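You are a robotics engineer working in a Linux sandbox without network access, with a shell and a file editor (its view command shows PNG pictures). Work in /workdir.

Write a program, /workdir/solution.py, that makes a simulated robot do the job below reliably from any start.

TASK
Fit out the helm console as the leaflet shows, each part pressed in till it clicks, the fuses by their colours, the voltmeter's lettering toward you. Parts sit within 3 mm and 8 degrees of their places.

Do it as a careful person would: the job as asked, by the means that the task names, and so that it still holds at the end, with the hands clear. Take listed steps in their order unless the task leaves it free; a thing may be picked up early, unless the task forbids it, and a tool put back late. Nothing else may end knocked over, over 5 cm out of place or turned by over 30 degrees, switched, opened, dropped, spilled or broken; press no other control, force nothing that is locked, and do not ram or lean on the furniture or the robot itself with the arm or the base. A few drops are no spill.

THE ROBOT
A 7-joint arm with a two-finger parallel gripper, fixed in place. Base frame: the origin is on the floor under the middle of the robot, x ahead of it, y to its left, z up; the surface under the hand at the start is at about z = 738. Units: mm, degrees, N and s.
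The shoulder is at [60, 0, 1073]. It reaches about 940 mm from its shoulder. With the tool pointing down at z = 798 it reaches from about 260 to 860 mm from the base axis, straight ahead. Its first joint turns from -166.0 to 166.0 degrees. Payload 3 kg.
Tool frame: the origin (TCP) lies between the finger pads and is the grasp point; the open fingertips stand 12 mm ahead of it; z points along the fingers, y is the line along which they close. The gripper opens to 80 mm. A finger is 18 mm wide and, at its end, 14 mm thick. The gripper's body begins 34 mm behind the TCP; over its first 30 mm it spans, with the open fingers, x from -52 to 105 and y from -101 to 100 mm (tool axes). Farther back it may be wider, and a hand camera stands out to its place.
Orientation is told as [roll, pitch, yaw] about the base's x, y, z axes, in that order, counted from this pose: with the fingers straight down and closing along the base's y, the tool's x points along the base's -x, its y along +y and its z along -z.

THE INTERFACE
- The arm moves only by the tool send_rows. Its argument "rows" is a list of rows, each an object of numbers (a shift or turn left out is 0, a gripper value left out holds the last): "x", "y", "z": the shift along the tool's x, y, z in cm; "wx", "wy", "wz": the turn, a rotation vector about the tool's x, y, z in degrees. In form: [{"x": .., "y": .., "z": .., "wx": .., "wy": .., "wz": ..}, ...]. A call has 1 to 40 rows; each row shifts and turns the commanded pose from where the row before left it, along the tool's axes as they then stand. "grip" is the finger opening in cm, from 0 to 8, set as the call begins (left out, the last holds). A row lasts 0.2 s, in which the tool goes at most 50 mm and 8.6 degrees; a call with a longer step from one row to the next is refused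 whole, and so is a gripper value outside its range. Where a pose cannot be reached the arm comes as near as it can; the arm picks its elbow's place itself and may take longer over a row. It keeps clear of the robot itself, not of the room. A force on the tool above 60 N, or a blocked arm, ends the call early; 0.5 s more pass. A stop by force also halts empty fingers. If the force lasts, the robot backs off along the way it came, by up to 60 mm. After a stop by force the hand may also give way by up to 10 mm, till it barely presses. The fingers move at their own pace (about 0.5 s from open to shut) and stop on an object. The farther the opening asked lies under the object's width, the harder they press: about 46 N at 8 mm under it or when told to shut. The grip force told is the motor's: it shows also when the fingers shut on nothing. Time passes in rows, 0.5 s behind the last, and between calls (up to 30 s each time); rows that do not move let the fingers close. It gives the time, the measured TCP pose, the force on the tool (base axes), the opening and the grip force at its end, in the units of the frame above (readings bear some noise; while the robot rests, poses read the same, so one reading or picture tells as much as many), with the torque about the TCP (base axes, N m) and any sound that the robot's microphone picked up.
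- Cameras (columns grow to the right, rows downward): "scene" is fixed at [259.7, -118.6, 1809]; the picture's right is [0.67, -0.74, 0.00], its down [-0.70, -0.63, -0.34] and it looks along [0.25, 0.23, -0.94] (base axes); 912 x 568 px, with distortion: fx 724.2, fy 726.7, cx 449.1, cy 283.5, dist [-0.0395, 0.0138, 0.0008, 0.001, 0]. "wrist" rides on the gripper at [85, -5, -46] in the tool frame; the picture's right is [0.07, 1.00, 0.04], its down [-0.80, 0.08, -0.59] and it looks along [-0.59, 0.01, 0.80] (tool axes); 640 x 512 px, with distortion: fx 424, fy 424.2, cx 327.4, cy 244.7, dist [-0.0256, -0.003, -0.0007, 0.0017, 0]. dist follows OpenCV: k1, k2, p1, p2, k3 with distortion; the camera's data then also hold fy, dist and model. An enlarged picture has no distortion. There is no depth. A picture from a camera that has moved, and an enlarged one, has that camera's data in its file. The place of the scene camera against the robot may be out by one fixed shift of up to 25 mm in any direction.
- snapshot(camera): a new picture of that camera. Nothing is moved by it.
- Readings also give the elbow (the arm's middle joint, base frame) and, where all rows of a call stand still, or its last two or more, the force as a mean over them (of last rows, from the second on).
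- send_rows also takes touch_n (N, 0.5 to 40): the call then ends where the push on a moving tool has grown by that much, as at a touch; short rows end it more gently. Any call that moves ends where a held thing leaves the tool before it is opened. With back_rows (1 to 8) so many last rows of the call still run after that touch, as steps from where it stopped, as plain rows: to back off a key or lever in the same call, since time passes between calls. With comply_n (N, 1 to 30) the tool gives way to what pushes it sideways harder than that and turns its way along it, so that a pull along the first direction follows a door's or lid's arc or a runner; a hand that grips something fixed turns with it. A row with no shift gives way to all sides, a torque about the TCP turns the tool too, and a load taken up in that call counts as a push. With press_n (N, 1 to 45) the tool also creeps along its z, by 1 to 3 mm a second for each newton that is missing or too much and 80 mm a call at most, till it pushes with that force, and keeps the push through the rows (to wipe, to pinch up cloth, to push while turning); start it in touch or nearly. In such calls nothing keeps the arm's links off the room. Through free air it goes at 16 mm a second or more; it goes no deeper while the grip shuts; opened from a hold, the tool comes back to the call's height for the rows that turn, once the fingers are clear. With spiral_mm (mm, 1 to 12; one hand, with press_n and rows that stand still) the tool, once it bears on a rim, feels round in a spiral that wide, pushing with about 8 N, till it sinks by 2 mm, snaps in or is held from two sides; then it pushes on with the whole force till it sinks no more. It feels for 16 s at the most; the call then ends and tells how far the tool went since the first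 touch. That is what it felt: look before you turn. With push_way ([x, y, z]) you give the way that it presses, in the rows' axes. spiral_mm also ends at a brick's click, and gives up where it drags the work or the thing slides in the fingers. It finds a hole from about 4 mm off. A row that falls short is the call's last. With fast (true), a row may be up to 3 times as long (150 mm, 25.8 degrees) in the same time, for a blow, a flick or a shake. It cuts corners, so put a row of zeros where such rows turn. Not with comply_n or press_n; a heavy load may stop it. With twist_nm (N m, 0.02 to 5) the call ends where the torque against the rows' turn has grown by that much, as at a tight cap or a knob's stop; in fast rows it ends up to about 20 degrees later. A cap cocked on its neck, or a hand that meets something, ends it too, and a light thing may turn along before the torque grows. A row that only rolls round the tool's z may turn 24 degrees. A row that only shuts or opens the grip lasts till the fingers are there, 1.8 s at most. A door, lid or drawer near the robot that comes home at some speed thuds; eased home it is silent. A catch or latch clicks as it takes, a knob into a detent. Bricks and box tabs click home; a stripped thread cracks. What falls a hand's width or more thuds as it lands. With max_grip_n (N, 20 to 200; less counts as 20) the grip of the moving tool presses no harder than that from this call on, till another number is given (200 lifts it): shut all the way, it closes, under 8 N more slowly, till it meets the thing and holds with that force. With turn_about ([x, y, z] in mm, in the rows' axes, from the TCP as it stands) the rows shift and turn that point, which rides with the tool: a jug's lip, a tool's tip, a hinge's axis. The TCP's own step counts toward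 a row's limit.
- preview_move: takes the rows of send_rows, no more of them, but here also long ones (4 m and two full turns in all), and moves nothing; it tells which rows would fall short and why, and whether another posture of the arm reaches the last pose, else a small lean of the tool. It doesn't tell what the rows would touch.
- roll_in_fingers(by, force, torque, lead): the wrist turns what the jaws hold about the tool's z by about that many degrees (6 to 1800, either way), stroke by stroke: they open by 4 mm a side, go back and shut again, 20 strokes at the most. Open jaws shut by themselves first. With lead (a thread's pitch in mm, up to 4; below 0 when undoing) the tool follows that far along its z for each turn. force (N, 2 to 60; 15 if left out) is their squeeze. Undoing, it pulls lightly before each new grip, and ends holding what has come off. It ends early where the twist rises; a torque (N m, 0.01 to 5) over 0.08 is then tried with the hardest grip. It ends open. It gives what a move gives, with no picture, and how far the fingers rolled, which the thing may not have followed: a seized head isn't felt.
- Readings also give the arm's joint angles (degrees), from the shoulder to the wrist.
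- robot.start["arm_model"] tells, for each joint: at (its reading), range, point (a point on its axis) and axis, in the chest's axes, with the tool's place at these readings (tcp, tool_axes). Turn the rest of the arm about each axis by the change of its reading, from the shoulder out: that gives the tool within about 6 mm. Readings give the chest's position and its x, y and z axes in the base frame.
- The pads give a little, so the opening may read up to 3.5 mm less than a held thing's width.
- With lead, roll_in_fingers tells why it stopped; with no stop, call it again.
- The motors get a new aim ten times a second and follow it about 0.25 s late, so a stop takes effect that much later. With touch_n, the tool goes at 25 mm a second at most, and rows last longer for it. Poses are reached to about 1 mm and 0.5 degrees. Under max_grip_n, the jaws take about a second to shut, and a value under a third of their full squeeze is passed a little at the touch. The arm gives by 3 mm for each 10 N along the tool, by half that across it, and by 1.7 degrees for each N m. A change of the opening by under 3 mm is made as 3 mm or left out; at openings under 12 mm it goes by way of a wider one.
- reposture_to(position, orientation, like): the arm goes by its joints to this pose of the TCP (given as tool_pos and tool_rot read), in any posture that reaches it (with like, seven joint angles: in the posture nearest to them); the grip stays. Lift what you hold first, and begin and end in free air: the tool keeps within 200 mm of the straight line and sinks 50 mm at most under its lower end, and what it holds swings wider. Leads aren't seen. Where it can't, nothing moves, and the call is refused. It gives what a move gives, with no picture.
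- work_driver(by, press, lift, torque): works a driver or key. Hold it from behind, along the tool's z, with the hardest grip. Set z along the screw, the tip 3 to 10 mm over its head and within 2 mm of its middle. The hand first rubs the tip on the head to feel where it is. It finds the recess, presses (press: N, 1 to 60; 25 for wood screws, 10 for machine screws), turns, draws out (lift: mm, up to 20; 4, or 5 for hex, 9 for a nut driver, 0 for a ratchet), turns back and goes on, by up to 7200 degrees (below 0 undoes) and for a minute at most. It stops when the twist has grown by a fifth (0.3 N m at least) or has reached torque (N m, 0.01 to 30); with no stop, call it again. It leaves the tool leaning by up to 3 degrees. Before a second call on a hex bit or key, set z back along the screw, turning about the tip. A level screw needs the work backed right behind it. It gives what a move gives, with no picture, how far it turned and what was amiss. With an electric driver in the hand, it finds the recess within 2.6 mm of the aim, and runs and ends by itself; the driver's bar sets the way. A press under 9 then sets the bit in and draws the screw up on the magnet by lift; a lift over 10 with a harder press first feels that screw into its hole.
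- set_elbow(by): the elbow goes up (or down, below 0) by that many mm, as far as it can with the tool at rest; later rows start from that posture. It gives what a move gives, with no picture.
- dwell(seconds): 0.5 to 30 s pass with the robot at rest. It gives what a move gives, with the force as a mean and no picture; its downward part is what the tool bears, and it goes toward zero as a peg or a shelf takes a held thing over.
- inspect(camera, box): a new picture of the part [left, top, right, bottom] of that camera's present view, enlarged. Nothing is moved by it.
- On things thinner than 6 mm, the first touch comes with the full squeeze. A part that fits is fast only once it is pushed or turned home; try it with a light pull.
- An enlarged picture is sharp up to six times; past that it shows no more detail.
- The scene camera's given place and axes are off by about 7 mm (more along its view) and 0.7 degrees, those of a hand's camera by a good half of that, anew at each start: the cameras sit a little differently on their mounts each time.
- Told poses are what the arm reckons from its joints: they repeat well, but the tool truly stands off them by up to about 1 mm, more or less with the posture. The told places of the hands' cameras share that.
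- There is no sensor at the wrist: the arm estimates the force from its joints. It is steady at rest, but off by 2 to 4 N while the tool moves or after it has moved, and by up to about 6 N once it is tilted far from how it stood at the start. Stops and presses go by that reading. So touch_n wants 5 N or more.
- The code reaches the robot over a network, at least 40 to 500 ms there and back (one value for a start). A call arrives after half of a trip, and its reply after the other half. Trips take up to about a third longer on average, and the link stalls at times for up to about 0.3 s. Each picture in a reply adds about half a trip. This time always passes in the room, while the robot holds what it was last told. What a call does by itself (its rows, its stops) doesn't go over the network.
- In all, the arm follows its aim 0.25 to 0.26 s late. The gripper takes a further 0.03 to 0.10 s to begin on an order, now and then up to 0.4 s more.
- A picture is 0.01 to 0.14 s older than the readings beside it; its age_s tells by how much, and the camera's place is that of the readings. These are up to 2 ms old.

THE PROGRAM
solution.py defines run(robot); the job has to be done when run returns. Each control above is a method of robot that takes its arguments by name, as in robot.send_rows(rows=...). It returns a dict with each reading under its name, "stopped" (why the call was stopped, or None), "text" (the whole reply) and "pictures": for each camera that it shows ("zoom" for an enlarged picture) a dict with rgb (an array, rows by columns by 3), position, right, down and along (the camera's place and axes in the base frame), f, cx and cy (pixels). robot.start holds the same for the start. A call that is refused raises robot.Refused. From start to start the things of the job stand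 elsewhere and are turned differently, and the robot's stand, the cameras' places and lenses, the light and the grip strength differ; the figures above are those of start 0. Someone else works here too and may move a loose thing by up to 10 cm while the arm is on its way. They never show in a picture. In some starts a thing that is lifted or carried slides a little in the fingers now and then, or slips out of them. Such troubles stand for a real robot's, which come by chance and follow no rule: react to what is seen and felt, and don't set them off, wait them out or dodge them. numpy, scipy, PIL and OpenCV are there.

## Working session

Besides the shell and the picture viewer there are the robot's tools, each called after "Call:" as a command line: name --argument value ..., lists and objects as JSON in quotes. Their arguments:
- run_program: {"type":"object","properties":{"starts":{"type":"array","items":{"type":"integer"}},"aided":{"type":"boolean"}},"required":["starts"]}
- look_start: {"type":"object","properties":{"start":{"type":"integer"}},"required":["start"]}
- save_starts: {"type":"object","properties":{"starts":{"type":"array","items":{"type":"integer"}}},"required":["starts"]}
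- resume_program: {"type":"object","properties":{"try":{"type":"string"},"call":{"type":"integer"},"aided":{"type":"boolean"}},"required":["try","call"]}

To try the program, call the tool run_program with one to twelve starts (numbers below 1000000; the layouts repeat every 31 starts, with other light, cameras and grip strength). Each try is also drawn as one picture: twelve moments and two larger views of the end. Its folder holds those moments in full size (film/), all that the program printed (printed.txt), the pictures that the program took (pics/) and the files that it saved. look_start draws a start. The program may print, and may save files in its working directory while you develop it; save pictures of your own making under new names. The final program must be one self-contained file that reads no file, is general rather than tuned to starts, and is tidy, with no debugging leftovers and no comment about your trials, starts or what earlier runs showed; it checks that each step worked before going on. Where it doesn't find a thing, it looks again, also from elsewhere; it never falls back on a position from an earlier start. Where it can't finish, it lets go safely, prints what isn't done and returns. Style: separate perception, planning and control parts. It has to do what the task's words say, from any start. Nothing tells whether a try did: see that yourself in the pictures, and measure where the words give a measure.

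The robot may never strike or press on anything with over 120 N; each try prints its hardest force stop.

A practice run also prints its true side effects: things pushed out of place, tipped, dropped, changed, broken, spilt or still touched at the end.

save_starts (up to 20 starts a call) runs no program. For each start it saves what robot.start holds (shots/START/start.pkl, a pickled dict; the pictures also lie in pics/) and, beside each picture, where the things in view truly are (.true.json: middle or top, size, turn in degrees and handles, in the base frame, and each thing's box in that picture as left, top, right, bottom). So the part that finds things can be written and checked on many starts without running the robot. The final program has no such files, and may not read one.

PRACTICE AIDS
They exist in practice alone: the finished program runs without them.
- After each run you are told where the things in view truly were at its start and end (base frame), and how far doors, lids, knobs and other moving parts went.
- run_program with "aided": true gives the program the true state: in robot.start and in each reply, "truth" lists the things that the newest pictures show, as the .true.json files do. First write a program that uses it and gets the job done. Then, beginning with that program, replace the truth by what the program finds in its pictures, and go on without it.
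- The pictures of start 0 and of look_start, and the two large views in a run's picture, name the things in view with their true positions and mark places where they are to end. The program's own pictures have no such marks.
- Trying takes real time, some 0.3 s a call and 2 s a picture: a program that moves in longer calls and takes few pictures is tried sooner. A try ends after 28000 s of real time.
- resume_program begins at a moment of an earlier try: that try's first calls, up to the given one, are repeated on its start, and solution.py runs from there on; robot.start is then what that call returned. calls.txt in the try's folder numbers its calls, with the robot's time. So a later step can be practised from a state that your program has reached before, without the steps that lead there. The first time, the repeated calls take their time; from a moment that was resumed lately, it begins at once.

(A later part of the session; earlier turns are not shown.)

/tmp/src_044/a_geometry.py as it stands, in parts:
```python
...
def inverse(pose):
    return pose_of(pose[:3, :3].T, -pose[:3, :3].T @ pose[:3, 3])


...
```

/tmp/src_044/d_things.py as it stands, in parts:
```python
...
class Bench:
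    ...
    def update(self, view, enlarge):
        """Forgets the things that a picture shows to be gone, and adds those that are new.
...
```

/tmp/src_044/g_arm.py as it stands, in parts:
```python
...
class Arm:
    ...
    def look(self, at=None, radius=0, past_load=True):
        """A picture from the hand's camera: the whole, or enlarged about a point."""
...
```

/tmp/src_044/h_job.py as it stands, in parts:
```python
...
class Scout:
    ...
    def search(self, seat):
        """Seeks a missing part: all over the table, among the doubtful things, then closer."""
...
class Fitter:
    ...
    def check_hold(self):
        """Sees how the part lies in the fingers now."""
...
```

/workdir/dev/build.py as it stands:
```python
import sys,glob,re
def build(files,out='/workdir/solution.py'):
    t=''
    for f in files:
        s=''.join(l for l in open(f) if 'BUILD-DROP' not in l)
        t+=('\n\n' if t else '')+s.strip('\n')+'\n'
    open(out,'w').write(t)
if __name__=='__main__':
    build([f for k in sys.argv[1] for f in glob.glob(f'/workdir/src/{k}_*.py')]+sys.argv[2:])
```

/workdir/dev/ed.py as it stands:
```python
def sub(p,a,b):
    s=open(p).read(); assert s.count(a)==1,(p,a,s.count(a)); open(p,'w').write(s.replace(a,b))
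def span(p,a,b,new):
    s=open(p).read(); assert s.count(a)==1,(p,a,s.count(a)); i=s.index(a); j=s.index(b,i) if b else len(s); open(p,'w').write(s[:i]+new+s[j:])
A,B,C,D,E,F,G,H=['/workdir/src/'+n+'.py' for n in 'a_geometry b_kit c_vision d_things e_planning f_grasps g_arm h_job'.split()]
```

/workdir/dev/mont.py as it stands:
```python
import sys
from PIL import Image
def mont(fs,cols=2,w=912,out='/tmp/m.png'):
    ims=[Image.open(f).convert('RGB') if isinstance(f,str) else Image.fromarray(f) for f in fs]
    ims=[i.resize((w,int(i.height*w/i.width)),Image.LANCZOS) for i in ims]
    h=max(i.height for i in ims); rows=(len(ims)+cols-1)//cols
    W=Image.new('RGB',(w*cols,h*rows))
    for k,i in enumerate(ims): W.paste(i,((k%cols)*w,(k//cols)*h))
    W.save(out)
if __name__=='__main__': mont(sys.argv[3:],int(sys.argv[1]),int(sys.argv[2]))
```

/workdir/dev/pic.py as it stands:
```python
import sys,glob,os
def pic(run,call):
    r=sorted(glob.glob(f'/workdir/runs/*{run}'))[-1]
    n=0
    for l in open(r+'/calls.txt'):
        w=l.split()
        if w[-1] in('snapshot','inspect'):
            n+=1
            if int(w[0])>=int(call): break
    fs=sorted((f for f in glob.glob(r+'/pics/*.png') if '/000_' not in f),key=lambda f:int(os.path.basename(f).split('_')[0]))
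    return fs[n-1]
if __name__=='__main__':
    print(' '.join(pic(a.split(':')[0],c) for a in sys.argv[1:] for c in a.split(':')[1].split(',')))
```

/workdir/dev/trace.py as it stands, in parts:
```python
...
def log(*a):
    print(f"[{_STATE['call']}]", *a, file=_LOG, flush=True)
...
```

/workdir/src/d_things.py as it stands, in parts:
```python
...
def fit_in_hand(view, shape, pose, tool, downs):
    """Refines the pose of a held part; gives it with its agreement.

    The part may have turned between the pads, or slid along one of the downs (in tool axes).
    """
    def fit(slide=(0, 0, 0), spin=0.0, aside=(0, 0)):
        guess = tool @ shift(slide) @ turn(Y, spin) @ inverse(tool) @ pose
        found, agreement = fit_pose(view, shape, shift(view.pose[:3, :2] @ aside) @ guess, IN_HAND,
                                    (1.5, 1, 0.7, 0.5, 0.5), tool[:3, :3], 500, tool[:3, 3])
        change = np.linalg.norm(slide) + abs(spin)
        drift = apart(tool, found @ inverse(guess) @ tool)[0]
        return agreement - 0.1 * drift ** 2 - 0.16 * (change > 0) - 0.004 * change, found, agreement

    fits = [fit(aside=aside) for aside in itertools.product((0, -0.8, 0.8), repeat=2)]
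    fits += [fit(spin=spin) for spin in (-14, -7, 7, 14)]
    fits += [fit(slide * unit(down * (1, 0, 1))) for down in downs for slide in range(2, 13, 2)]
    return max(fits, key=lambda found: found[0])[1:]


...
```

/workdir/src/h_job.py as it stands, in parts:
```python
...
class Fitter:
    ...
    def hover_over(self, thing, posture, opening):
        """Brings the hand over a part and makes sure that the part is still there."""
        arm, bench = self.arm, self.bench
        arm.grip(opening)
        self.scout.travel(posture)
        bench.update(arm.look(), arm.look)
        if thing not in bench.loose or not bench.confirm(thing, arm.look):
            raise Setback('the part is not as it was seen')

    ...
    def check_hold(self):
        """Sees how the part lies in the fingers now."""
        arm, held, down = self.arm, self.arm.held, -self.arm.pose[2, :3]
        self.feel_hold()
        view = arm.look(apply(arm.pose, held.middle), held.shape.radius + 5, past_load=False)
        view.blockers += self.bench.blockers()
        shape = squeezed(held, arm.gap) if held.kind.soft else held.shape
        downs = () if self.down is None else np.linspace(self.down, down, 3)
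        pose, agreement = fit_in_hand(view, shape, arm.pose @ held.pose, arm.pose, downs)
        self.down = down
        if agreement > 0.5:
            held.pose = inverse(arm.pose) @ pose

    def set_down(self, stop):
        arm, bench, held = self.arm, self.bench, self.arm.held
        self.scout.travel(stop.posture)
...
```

```bash
cd /workdir; python3 dev/mont.py 3 520 runs/044_start239/dbg_0724_hand.jpg runs/044_start239/dbg_0730_hand.jpg $(python3 dev/pic.py 044_start239:728); python3 - <<'EOF'
import glob,re
for f in sorted(glob.glob('/workdir/runs/0[34]*/log.txt')):
    L=open(f).read().split('\n'); last=''
    for l in L:
        if 'CONFIRM' in l: last=l.split()[2]
        if 'INHAND' in l:
            ag=float(l.split()[-1]); o=[float(x) for x in re.search(r'origin \[(.*?)\]',l).group(1).split()]
            if ag<0.55 or max(map(abs,o))>3: print(f.split('/')[-2],last,re.sub(' +',' ',l))
EOF
```

```text
030_start175 fuse [486] INHAND [-0.1 0. -0.1 0.2 -0.1 -0.1] origin [-0.1 -0.1 0.1] 0.14
030_start175 voltmeter [963] INHAND [-0.3 0.1 5.6 -0.4 0.1 0.4] origin [-0.3 0.1 -5.6] 0.35
030_start175 rocker [1163] INHAND [-10.9 -0.2 5.2 0.2 -0.2 -0.1] origin [10.4 -3.3 -5.2] 0.39
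030_start181 switch [779] INHAND [-0. 0.1 -0. 0. 0.1 0. ] origin [ 0.1 -0.1 0. ] 0.06
030_start181 rocker [1070] INHAND [-3.7 0.2 9.4 0.1 3. -0. ] origin [-2. -2.3 -9.4] 0.31
030_start182 fuse [246] INHAND [-0.3 -0. -0.5 -0. -0.1 0. ] origin [-0.3 0.1 0.5] 0.24
030_start182 relay [641] INHAND [-0. 0. -0. 0. 0. 0.] origin [0. 0. 0.] 0.0
030_start182 switch [869] INHAND [-0.1 0.3 -0.1 -0. 0.1 0. ] origin [ 0.3 -0.1 0.1] 0.09
030_start182 voltmeter [1007] INHAND [-0.5 -0.7 -0.3 -0.1 7. -0. ] origin [0. 1.4 0.4] 0.52
030_start182 boot [1114] INHAND [-0.7 0.1 -0.9 -0.1 -0.2 0. ] origin [0.8 0.1 0.9] 0.49
030_start182 outlet [1517] INHAND [ 0. -0.1 -0. -0. -0. -0. ] origin [-0. 0.1 0. ] 0.03
030_start183 fuse [336] INHAND [-0. -0. 0. 0. 0. 0.] origin [ 0. 0. -0.] 0.0
030_start183 fuse [456] INHAND [-0.2 -0.2 -0.2 0. -0.3 0. ] origin [-0.3 -0.2 0.2] 0.04
030_start183 relay [1625] INHAND [ 0. 0.1 -0. -0. -0.2 0. ] origin [-0.1 -0.2 0. ] 0.04
030_start183 voltmeter [1799] INHAND [-0.1 -0.2 -0.1 -0. -0.1 -0. ] origin [ 0.1 -0.2 0.1] 0.1
030_start183 boot [1938] INHAND [ 0.1 0. 0.1 -0. -0. 0. ] origin [ 0. 0.1 -0.1] 0.05
030_start183 rocker [2212] INHAND [-0.1 -0.1 -0.1 0. 0. -0. ] origin [-0.1 -0. 0.1] 0.12
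030_start183 rocker [2259] INHAND [ 0. -0. 0. -0. -0. 0.] origin [ 0. -0. -0.] 0.0
030_start184 fuse [177] INHAND [-0.5 -0. -0.6 -0. -0.7 0. ] origin [-0.6 -0.6 0.6] 0.17
030_start184 fuse [375] INHAND [ 1.4 -0. 1.9 0.3 0.7 -0.2] origin [-0.6 1.6 -1.9] 0.21
030_start184 switch [960] INHAND [ 0.3 -0. 0.8 -0. 1.2 0. ] origin [-0.7 0.5 -0.8] 0.15
030_start184 voltmeter [1099] INHAND [-0.5 0.5 -0.4 -0.4 6.6 0.3] origin [-0.8 1. 0.5] 0.48
030_start184 relay [1329] INHAND [-0.1 -0.9 -0.5 0.1 0.6 -0.1] origin [-0.6 0.7 0.5] 0.2
030_start184 rocker [1472] INHAND [-0.4 -0.3 -0.3 0. 6.9 -0.1] origin [0.2 1.3 0.4] 0.36
030_start184 rocker [1707] INHAND [-0.1 -0.1 -0.3 0. 0.7 -0. ] origin [-0.1 0.1 0.3] 0.11
030_start184 outlet [1848] INHAND [-0.1 0.1 -0.2 -0. 0.6 0. ] origin [ 0.1 -0.1 0.2] 0.07
030_start185 fuse [165] INHAND [ 0.1 -0.1 0.1 0. 0.2 -0. ] origin [ 0.1 0.2 -0.1] 0.01
030_start185 relay [930] INHAND [ 0.1 0.1 -0. -0. 0. -0. ] origin [0.1 0. 0. ] 0.16
030_start185 relay [984] INHAND [-0. 0. -0. -0. -0. -0.] origin [ 0. -0. 0.] 0.0
030_start185 voltmeter [2257] INHAND [-0. -0.1 -0. -0. 0.1 -0. ] origin [-0.1 0. 0. ] 0.09
030_start185 rocker [2589] INHAND [ 0.1 -0. 0.1 0. 13.8 -0. ] origin [3.2 1.4 0.3] 0.41
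030_start185 rocker [2856] INHAND [ 0.1 0.3 0.2 0.1 13.6 -0. ] origin [ 3.2 -1.3 0.2] 0.46
030_start185 outlet [2996] INHAND [-0. -0.1 -0. 0. -0. -0. ] origin [-0.1 0.1 0. ] 0.05
031_start186 fuse [82] INHAND [-0. -0. 0. 0. -0. 0.] origin [-0. -0. -0.] 0.0
031_start187 fuse [143] INHAND [ 0. -0. 0. -0. -0. -0.] origin [ 0. -0. 0.] 0.0
031_start187 fuse [180] INHAND [-6.5 -0. 4.5 0. -0.2 -0. ] origin [-0. -0.2 -7.9] 0.99
031_start187 fuse [363] INHAND [-10. 0. 6.7 0. 1.6 -0. ] origin [ -0.1 -1. -11.7] 1.0
031_start193 fuse [310] INHAND [ 0. 0. -0. 0. -0. 0.] origin [-0. 0. 0.] 0.0
031_start193 rocker [850] INHAND [-0. 0. 0. 0. 0. -0.] origin [0. 0. 0.] 0.0
031_start194 fuse [144] INHAND [-0. -0. 0. 0. 0. 0.] origin [ 0. -0. -0.] 0.0
031_start194 boot [663] INHAND [ 0.1 0.1 3.4 0. 0.1 -0.1] origin [ 0.1 0.1 -3.4] 0.87
031_start195 fuse [464] INHAND [0. 0. 0. 0. 0. 0.] origin [ 0. -0. -0.] 0.0
031_start197 fuse [344] INHAND [ -0. -0.1 -0. 0. -14. 0. ] origin [ 0.7 -2.5 0.3] 0.28
031_start197 boot [594] INHAND [-0. 0. 0. 0. -0. -0.] origin [0. 0. 0.] 0.0
031_start197 rocker [761] INHAND [ 0.5 0.3 4.8 0.2 -0.9 -0.1] origin [ 0.3 0. -4.8] 0.93
034_start195 fuse [328] INHAND [ 0. -0. -0. 0. 0. -0.] origin [ 0. -0. -0.] 0.0
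037_start198 boot [675] INHAND [-0. -0. 0. -0. 0. 0.] origin [0. 0. 0.] 0.0
038_start202 fuse [293] INHAND [-0. 0. 0. -0. -0. 0.] origin [ 0. 0. -0.] 0.0
038_start203 rocker [880] INHAND [ 0. -0. 0. 0. 0. 0.] origin [0. 0. 0.] 0.0
038_start205 rocker [727] INHAND [-0. 0. 0. 0. 0. -0.] origin [ 0. -0. 0.] 0.0
038_start207 rocker [824] INHAND [-0.4 -0.2 4.7 0.1 -0.1 -0.2] origin [-0.5 -0.1 -4.7] 0.9
038_start209 fuse [297] INHAND [-0. -0. 0. -0. 0. -0.] origin [ 0. -0. -0.] 0.0
038_start209 fuse [398] INHAND [-0. -0. 0. -0. 0. -0.] origin [ 0. -0. 0.] 0.0
038_start210 fuse [280] INHAND [-0. -0. 0. 0. -0. 0.] origin [-0. -0. -0.] 0.0
038_start210 rocker [798] INHAND [ 0. 0. 0. -0. 0. -0.] origin [-0. 0. 0.] 0.0
038_start212 relay [468] INHAND [ 0. 0. 0. -0. -0. -0.] origin [ 0. 0. -0.] 0.0
038_start212 rocker [766] INHAND [ 0. 0. -0. 0. 0. 0.] origin [0. 0. 0.] 0.0
041_start214 fuse [466] INHAND [ 0. 0. 0. -0. -0. 0.] origin [ 0. 0. -0.] 0.0
041_start214 rocker [951] INHAND [-0. -0. 0. -0. 0. 0.] origin [0. 0. 0.] 0.0
041_start215 fuse [268] INHAND [-0. 0. -0. 0. 0. 0.] origin [0. 0. 0.] 0.0
041_start215 rocker [892] INHAND [ 3.5 -0.1 9.5 -0.3 -0.1 0.3] origin [-1.9 9.9 -1. ] 0.74
041_start217 rocker [866] INHAND [ 1.7 -0.1 3.4 -0.2 0.7 0.2] origin [-0.3 0. -3.8] 0.87
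041_start217 rocker [934] INHAND [-4. 0.2 5. -0.4 -0.7 0.4] origin [-0.7 6.5 -0.7] 0.84
041_start219 outlet [1072] INHAND [ 0.5 0.9 4.1 0.2 -1. -0. ] origin [ 0.4 0.8 -4.1] 0.89
041_start223 rocker [945] INHAND [-0. -0. 3.5 0.3 -0.8 -0.2] origin [-0.3 -0.1 -3.6] 0.9
041_start224 rocker [751] INHAND [-0. -0. -0. -0. 0. 0.] origin [0. 0. 0.] 0.0
041_start225 relay [489] INHAND [ 0. 0. -0. -0. -0. -0.] origin [0. 0. 0.] 0.0
041_start225 voltmeter [652] INHAND [ 1.1 0.4 3.5 0.1 -0.1 -0.1] origin [-0. 0.5 -3.7] 0.95
042_start216 relay [492] INHAND [ 0. -0. 0. 0. 0. -0.] origin [ 0. -0. 0.] 0.0
042_start228 fuse [404] INHAND [ 0. -0. 0. 0. 0. -0.] origin [-0. -0. -0.] 0.0
042_start228 boot [710] INHAND [ 0. -0. -0. -0. -0. -0.] origin [0. 0. 0.] 0.0
042_start228 rocker [811] INHAND [-4.3 0.2 4. 0.1 0.7 -0.1] origin [ 0.3 -0.5 -5.8] 0.91
042_start229 voltmeter [691] INHAND [ 0.6 -0.1 3.9 0. 1.1 -0. ] origin [ 0.7 -0.5 -3.9] 0.98
042_start229 boot [746] INHAND [-0. 0. 0. 0. -0. -0.] origin [0. 0. 0.] 0.0
042_start231 rocker [821] INHAND [ 0.1 -0.5 0.2 0.1 -0.1 -0.1] origin [-0.2 -0.5 -0.1] 0.3
042_start231 rocker [826] INHAND [ 0.1 -0.6 0. 0. -0.1 -0.1] origin [-0. 0.7 -0.1] 0.23
042_start232 fuse [387] INHAND [-0. 0. -0. 0. 0. 0.] origin [0. 0. 0.] 0.0
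042_start233 fuse [265] INHAND [ 0. 0. 0. 0. 0. -0.] origin [ 0. 0. -0.] 0.0
042_start235 fuse [286] INHAND [ 0. -0. 0. 0. 0. 0.] origin [-0. 0. 0.] 0.0
042_start236 switch [569] INHAND [ 0.1 -0.2 3.7 0. 0.5 0.2] origin [ 0. 0.4 -3.7] 0.87
042_start236 rocker [757] INHAND [-0. 0. 0. -0. -0. -0.] origin [-0. -0. 0.] 0.0
044_start235 fuse [270] INHAND [-0. 0. 0. 0. -0. -0.] origin [ 0. 0. -0.] 0.0
044_start235 switch [673] INHAND [ 0. 0. 0. -0. 0. -0.] origin [-0. -0. -0.] 0.0
044_start239 boot [641] INHAND [-0. -0. -0. 0. -0. 0.] origin [0. 0. 0.] 0.0
044_start239 rocker [730] INHAND [-2.5 -0. 11.5 0.1 0.2 -0. ] origin [ 0.4 0.3 -11.7] 0.35
044_start239 rocker [734] INHAND [-2. -0.2 12. 0. -0.5 -0.1] origin [ -0.1 -0.2 -12.3] 0.36
044_start239 rocker [738] INHAND [-2.3 0.1 12. -0. -0.6 0.1] origin [ 0.2 0. -12.4] 0.42
044_start239 rocker [742] INHAND [-2.5 0.3 11.7 -0.1 -0.8 0.1] origin [ -0.1 0.6 -12.1] 0.37
044_start239 rocker [746] INHAND [-2.5 0.3 11.8 -0. -0.7 0.1] origin [ 0.5 0.2 -12.2] 0.39
044_start239 rocker [750] INHAND [-2.2 -0.3 11.9 -0. -0.4 -0. ] origin [ -0. -0.4 -12.2] 0.39
044_start239 rocker [754] INHAND [-2.4 -0.3 11.9 0. -0.4 0. ] origin [ 0.3 -0.3 -12.2] 0.39
044_start240 fuse [277] INHAND [ 0. -0. 0. -0. -0. -0.] origin [-0. -0. 0.] 0.0
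044_start240 fuse [361] INHAND [-0. 0. -0. -0. 0. -0.] origin [0. 0. 0.] 0.0
044_start240 voltmeter [607] INHAND [ 0.7 0.6 3.8 -0. -0.3 -0.2] origin [-0.1 0.8 -3.8] 0.95
044_start241 fuse [284] INHAND [-0. 0. 0. 0. -0. -0.] origin [ 0. 0. -0.] 0.0
044_start241 cover [498] INHAND [-0.2 -0.4 -0. 0. -0.2 -0. ] origin [-0.4 -0.2 -0. ] 0.25
044_start241 cover [510] INHAND [-0.3 -0.5 -0.2 0.1 0.2 -0.2] origin [-0.5 -0.2 0.1] 0.36
044_start241 cover [521] INHAND [-0.2 -0.3 -0.1 0.2 -0. -0.6] origin [-0.4 -0.2 0.1] 0.52
044_start241 rocker [843] INHAND [-0. 0. -0. 0. 0. -0.] origin [ 0. -0. 0.] 0.0
044_start242 relay [470] INHAND [-0. 0. 0. 0. 0. 0.] origin [-0. -0. 0.] 0.0
044_start243 fuse [79] INHAND [ 0.7 -0.3 0.4 0.1 -1.8 -0.1] origin [-0.3 -0.4 -0.5] 0.51
044_start243 fuse [187] INHAND [ 0.1 0. 0.3 0.1 0.2 -0. ] origin [-0.1 -0.1 -0.3] 0.45
044_start243 fuse [350] INHAND [ 0.2 -0.1 0.3 0.1 -0.2 -0.1] origin [-0.1 -0.2 -0.3] 0.41
044_start243 relay [552] INHAND [ 0. -0. 0. 0. -0. -0.] origin [0. 0. 0.] 0.0
044_start243 rocker [816] INHAND [ 0. 0. 0. -0. -0. 0.] origin [ 0. -0. 0.] 0.0
```

View /tmp/m.png

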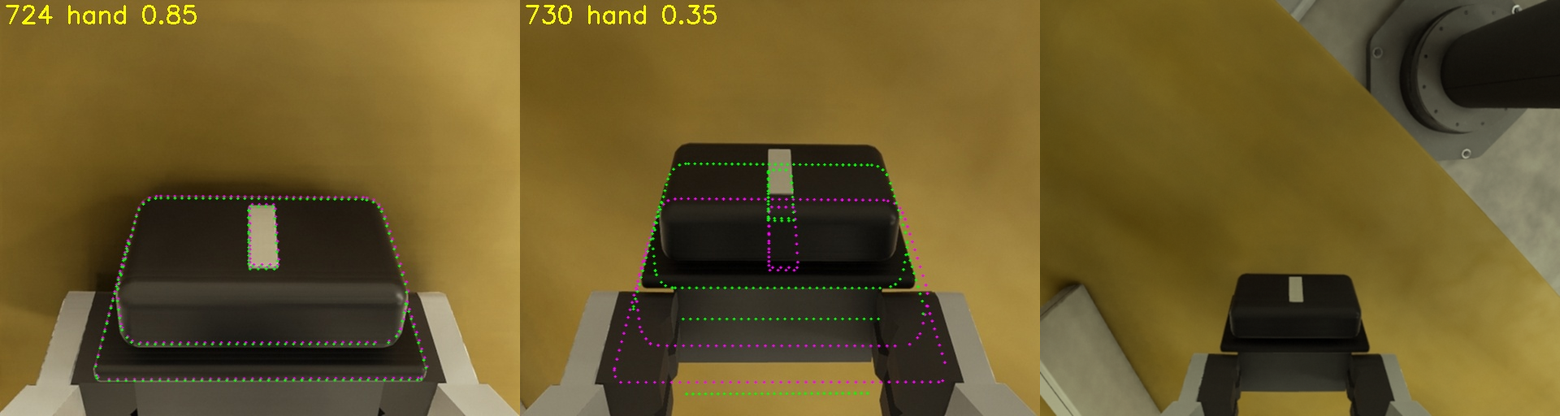

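```bash
cd /workdir/dev; python3 - <<'EOF'
from ed import *
sub(D,'''for down in downs for slide in range(2, 13, 2)]''','''for down in downs for slide in range(2, 23, 2)]''')
sub(H,'''        """Sees how the part lies in the fingers now."""''','''        """Looks how the part lies in the fingers now; tells whether that could be seen."""''')
sub(H,'''            held.pose = inverse(arm.pose) @ pose

''','''            held.pose = inverse(arm.pose) @ pose
        return agreement > 0.5

''')
sub(H,'''        bench.update(arm.look(), arm.look)
        self.check_hold()
        tool, obstacles''','''        if self.check_hold():
            bench.update(arm.look(), arm.look)
        tool, obstacles''')
EOF
cd /workdir; grep -n "passed its limit" runs/044*/log.txt | sed 's/(the readings.*stop)//; s/the force on the tool passed its limit//' | cut -c1-200;  c=$(grep "SETBACK" runs/044_start243/log.txt | head -1 | sed 's/^\[\([0-9]*\)\].*/\1/'); W=150 dev/lg 044_start243 $((c-10)) $((c+4)); python3 dev/mont.py 3 520 runs/044_start243/dbg_0{079,187,350}_hand.jpg runs/042_start231/dbg_082{1,6}_hand.jpg runs/044_start241/dbg_0498_hand.jpg
```

```text
runs/044_start237/log.txt:543:[472]     send {'touch_n': 6} [222.9 346.1 760.5] F [-1.3 -1.1  0. ] gap 26.9 stopped in row 10:  at 60 N  
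runs/044_start238/log.txt:652:[550]     send  [405.7 478.5 785.6] F [-4.5 -3.7 10.6] gap 30.2 stopped in row 5:  at 65 N  
runs/044_start239/log.txt:431:[381]     send  [650.8 196.2 809.8] F [0.3 0.3 0. ] gap 18.6 stopped in row 3:  at 60 N  {'heard': 'snap'}
runs/044_start243/log.txt:81:[87]     send {'grip': 3.07} [ 502.6 -124.8  755.7] F [1.  0.3 0.9] gap 21.2 stopped in row 1:  at 62 N  
runs/044_start243/log.txt:257:[236]     send  [667.8 164.5 810.1] F [ 4.6  5.4 -1.2] gap 18.0 stopped in row 2:  at 60 N  {'heard': 'snap'}
runs/044_start243/log.txt:345:[311]     send  [665.2 189.1 810.1] F [ 2.6  3.5 -2.2] gap 18.0 stopped in row 4:  at 60 N  {'heard': 'snap'}
runs/044_start243/log.txt:446:[397]     send  [663.2 213.2 810.2] F [1.8 2.6 3.7] gap 18.0 stopped in row 3:  at 66 N  {'heard': 'snap'}
[895] send {'grip': 4.87} [543.2 230.4 860.5] F [1.9 -1. 1.8] gap 48.7 
[896] repo [704.9 555.1 820.7] F [2.1 2.5 -0.6] gap 48.7 
[898] CONFIRM rocker True [-0.1 0.7 0. 0. -0. -0.2]
[899] send {'grip': 4.87} [704.7 555.8 820.5] F [2.9 3. -1.1] gap 48.7 
[900] send {'touch_n': 8} [708. 567.4 782.7] F [2.6 3.5 -2.5] gap 48.7 
[901] send {'touch_n': 7} [710.3 575.3 758.1] F [2.6 3.5 -0.7] gap 48.7 
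[902] CONFIRM rocker True [-1.8 -2.3 0. -0. -0. 2.7]
[903] send {'grip': 0.0} [710.5 575.3 758.3] F [3.6 2.5 -1.5] gap 44.8 
[904] send {'grip': 4.87} [710.5 575.3 758.3] F [3.9 2.6 -1.5] gap 48.8 
[905] send [705.1 557.2 821.3] F [2. 4.8 -3.2] gap 48.8 
[905] SETBACK the grasp missed
[905] SCAN [-429.2 142.1 -28.9] ()
[906] repo [636. 558. 943.8] F [2.5 0.6 1.1] gap 48.8 
[908] ADD black rocker [-430.9 143.9 -29.] 1.83 [1. 0. 0.1]
[908] PLAN black rocker [-430.9 143.9 -29.] up [1. 0. 0.1] (False, 'w', 37, 'lean', 45, 45, 'cost', ([1.8, 0.7, 0. , 11.]), 'proud', 0.0) 3.6 s
[908] BEGIN take
[909] send {'grip': 4.87} [636. 557.9 943.5] F [2.6 0.6 0.8] gap 48.8 
```

View /tmp/m.png

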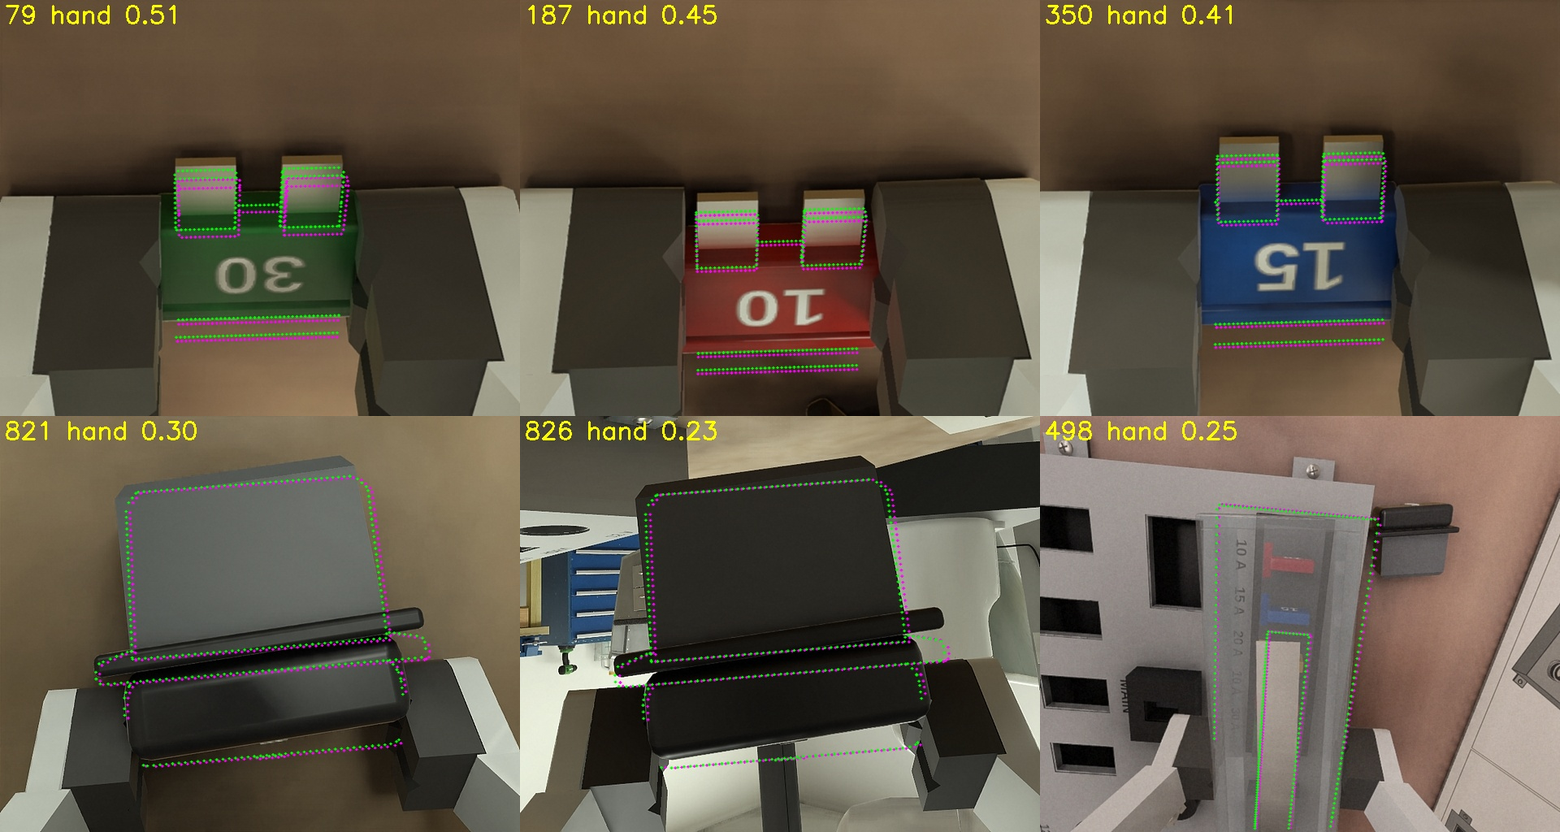

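```bash
cd /workdir; diff -r /tmp/src_044 src | grep -v pycache | head -40; grep -n "INHAND\|TAP\|BEGIN\|PLAN" runs/042_start231/log.txt | awk -F'[][]' '$2>=805 && $2<=860' | cut -c1-150; echo; grep -n "INHAND\|TAP\|BEGIN\|PLAN\|CONFIRM" runs/044_start241/log.txt | awk -F'[][]' '$2>=470 && $2<=560' | cut -c1-150
```

```text
diff -r /tmp/src_044/d_things.py src/d_things.py
262c262
<     fits += [fit(slide * unit(down * (1, 0, 1))) for down in downs for slide in range(2, 13, 2)]
---
>     fits += [fit(slide * unit(down * (1, 0, 1))) for down in downs for slide in range(2, 23, 2)]
diff -r /tmp/src_044/h_job.py src/h_job.py
257c257
<         """Sees how the part lies in the fingers now."""
---
>         """Looks how the part lies in the fingers now; tells whether that could be seen."""
267a268
>         return agreement > 0.5
272,273c273,274
<         bench.update(arm.look(), arm.look)
<         self.check_hold()
---
>         if self.check_hold():
>             bench.update(arm.look(), arm.look)
954:[806] INHAND [ 0.1 -0.1 -0.2  0.1  0.3 -0.1] origin [0.1 0.1 0.1] 0.85
962:[811] PLAN black rocker [262.  -30.  -29.5] up [1.  0.  0.1] (False, 'w', 42, 'lean', 45, 39, 'cost', array([1.9, 0. , 0. , 4.9]), 'proud', 0.0) 3
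963:[811] BEGIN take
972:[821] INHAND [ 0.1 -0.5  0.2  0.1 -0.1 -0.1] origin [-0.2 -0.5 -0.1] 0.3
976:[823] BEGIN set_down
978:[826] INHAND [ 0.1 -0.6  0.   0.  -0.1 -0.1] origin [-0.   0.7 -0.1] 0.23
986:[831] PLAN black rocker [262.  -30.  -21.3] up [0. 0. 1.] (True, 'w', 22, 'lean', 0, 0, 'cost', array([0.1, 0. , 0. , 0.1]), 'proud', 0.0) 0.3 s
987:[831] BEGIN take
996:[841] INHAND [-0.  -0.2  0.1  0.1 -0.   0. ] origin [ 0.2  0.  -0.1] 0.81
1000:[843] BEGIN insert
1004:[847] INHAND [-0.2  0.2 -0.4 -0.1 -0.4  0.2] origin [-0.  -0.4  0.4] 0.92
1009:[850] TAP rocker [371.  358.6 792.1] below rim 23.5
1019:[857] PLAN red rocker [-373.9  149.1  -29.5] up [1.  0.  0.1] (False, 'w', 41, 'lean', 6, 6, 'cost', array([0.9, 0. , 0. , 6.2]), 'proud', 0.0) 3
1020:[857] BEGIN take

541:[473] TAP cover [ 699.2 -106.3  807.8] below rim 6.8
545:[477] INHAND [ 0.5 -0.  -0.1 -0.   1.2 -0. ] origin [0.1 0.9 0.3] 0.89
553:[483] TAP cover [ 699.7 -105.2  807.8] below rim 0.1
557:[487] INHAND [ 0.2  0.2  0.  -0.   0.4  0. ] origin [0.2 0.4 0.1] 0.87
566:[494] TAP cover [ 697.9 -106.3  807.4] below rim 1.4
570:[498] INHAND [-0.2 -0.4 -0.   0.  -0.2 -0. ] origin [-0.4 -0.2 -0. ] 0.25
580:[506] TAP cover [ 700.  -107.1  807.7] below rim 1.6
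584:[510] INHAND [-0.3 -0.5 -0.2  0.1  0.2 -0.2] origin [-0.5 -0.2  0.1] 0.36
593:[517] TAP cover [ 698.7 -104.9  807.6] below rim 1.8
597:[521] INHAND [-0.2 -0.3 -0.1  0.2 -0.  -0.6] origin [-0.4 -0.2  0.1] 0.52
606:[528] TAP cover [ 698.7 -107.2  807.6] below rim 1.4
610:[532] INHAND [-0.2  0.2 -0.4 -0.   0.9  0.1] origin [0.2 0.1 0.3] 0.75
618:[538] TAP cover [ 700.7 -105.1  807.4] below rim 1.4
622:[542] INHAND [-0.2  0.  -0.5 -0.1  0.3  0.5] origin [ 0.  -0.2  0.4] 0.76
630:[548] TAP cover [ 697.7 -104.9  806.8] below rim 7.7
643:[558] PLAN black relay [-117.4 -141.5  -25.7] up [1. 0. 0.] (True, 'w', 27, 'lean', 45, 45, 'cost', array([1.6, 1.8, 1.6, 4.9]), 'proud', 0.0) 1.9
644:[558] PLAN black relay [-272.4  -47.9  -25.6] up [1. 0. 0.] (True, 'w', 27, 'lean', 28, 62, 'cost', array([0.8, 0.7, 2.6, 4.1]), 'proud', 0.0) 1.3
645:[558] BEGIN take
```

```bash
cd /workdir; python3 - <<'EOF'
import glob,re,collections
D=collections.defaultdict(list)
for f in sorted(glob.glob('/workdir/runs/04[124]*/log.txt')):
    seq=[]
    for l in open(f):
        if 'BEGIN insert' in l: seq=[]
        m=re.search(r'TAP (.*?) \[.*rim (.*)',l)
        if m: seq.append(float(m.group(2))); k=m.group(1)
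        if 'END insert' in l:
            D[k].append(len(seq))
            if len(seq)>3: print(f.split('/')[-2],k,seq)
for k,v in D.items(): print(k,sorted(collections.Counter(v).items()))
EOF
```

```text
041_start214 cover [5.3, 5.4, -1.4, 0.1, 6.6]
044_start241 cover [4.7, 4.5, 6.8, 0.1, 1.4, 1.6, 1.8, 1.4, 1.4, 7.7]
044_start243 rocker [-1.1, -1.1, -1.0, 7.5]
fuse [(1, 176), (2, 2), (3, 1)]
cover [(1, 31), (2, 1), (5, 1), (10, 1)]
relay [(1, 68)]
switch grip [(1, 34)]
voltmeter [(1, 34)]
boot [(1, 67), (2, 1)]
rocker [(1, 135), (4, 1)]
outlet [(1, 34)]
```

```bash
cd /workdir; python3 dev/build.py abcdefgh; rm -rf /tmp/src_045; cp -r src /tmp/src_045; wc -l solution.py; awk 'length>100' solution.py; grep -n "open(\|pickle\|truth\|log(\|BUILD\|imwrite" solution.py | grep -v "np.log(" ; sed -n 1,45p solution.py; python3 -c "import ast;ast.parse(open('solution.py').read())"; md5sum solution.py
```

```text
2478 solution.py
"""Fits out the helm console in the leaflet's order.

The file has five parts: geometry, the kit's shapes, perception, planning and control.
Lengths are in mm, angles in degrees; a pose is a 4 x 4 matrix in the base frame.
"""
import contextlib
import functools
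import itertools
from dataclasses import dataclass, replace

import cv2
import numpy as np
from scipy import ndimage
from scipy.sparse.csgraph import dijkstra
from scipy.spatial import ConvexHull, KDTree
from scipy.spatial.transform import Rotation

# ======================================================================================
# Geometry
# ======================================================================================

X, Y, Z = np.eye(3)


def unit(v):
    v = np.asarray(v, float)
    return v / np.maximum(np.linalg.norm(v, axis=-1, keepdims=True), 1e-12)


def pose_of(rotation=np.eye(3), position=(0, 0, 0)):
    pose = np.eye(4)
    pose[:3, :3], pose[:3, 3] = rotation, position
    return pose


def shift(*offset):
    return pose_of(position=np.hstack(offset))


def turn(axis, degrees):
    return pose_of(Rotation.from_rotvec(unit(axis) * degrees, degrees=True).as_matrix())


def twist(six):
    """The pose of a shift (first three numbers) and a rotation vector (last three)."""
fef80503df5448e64ea4f68bf8388937  solution.py
```

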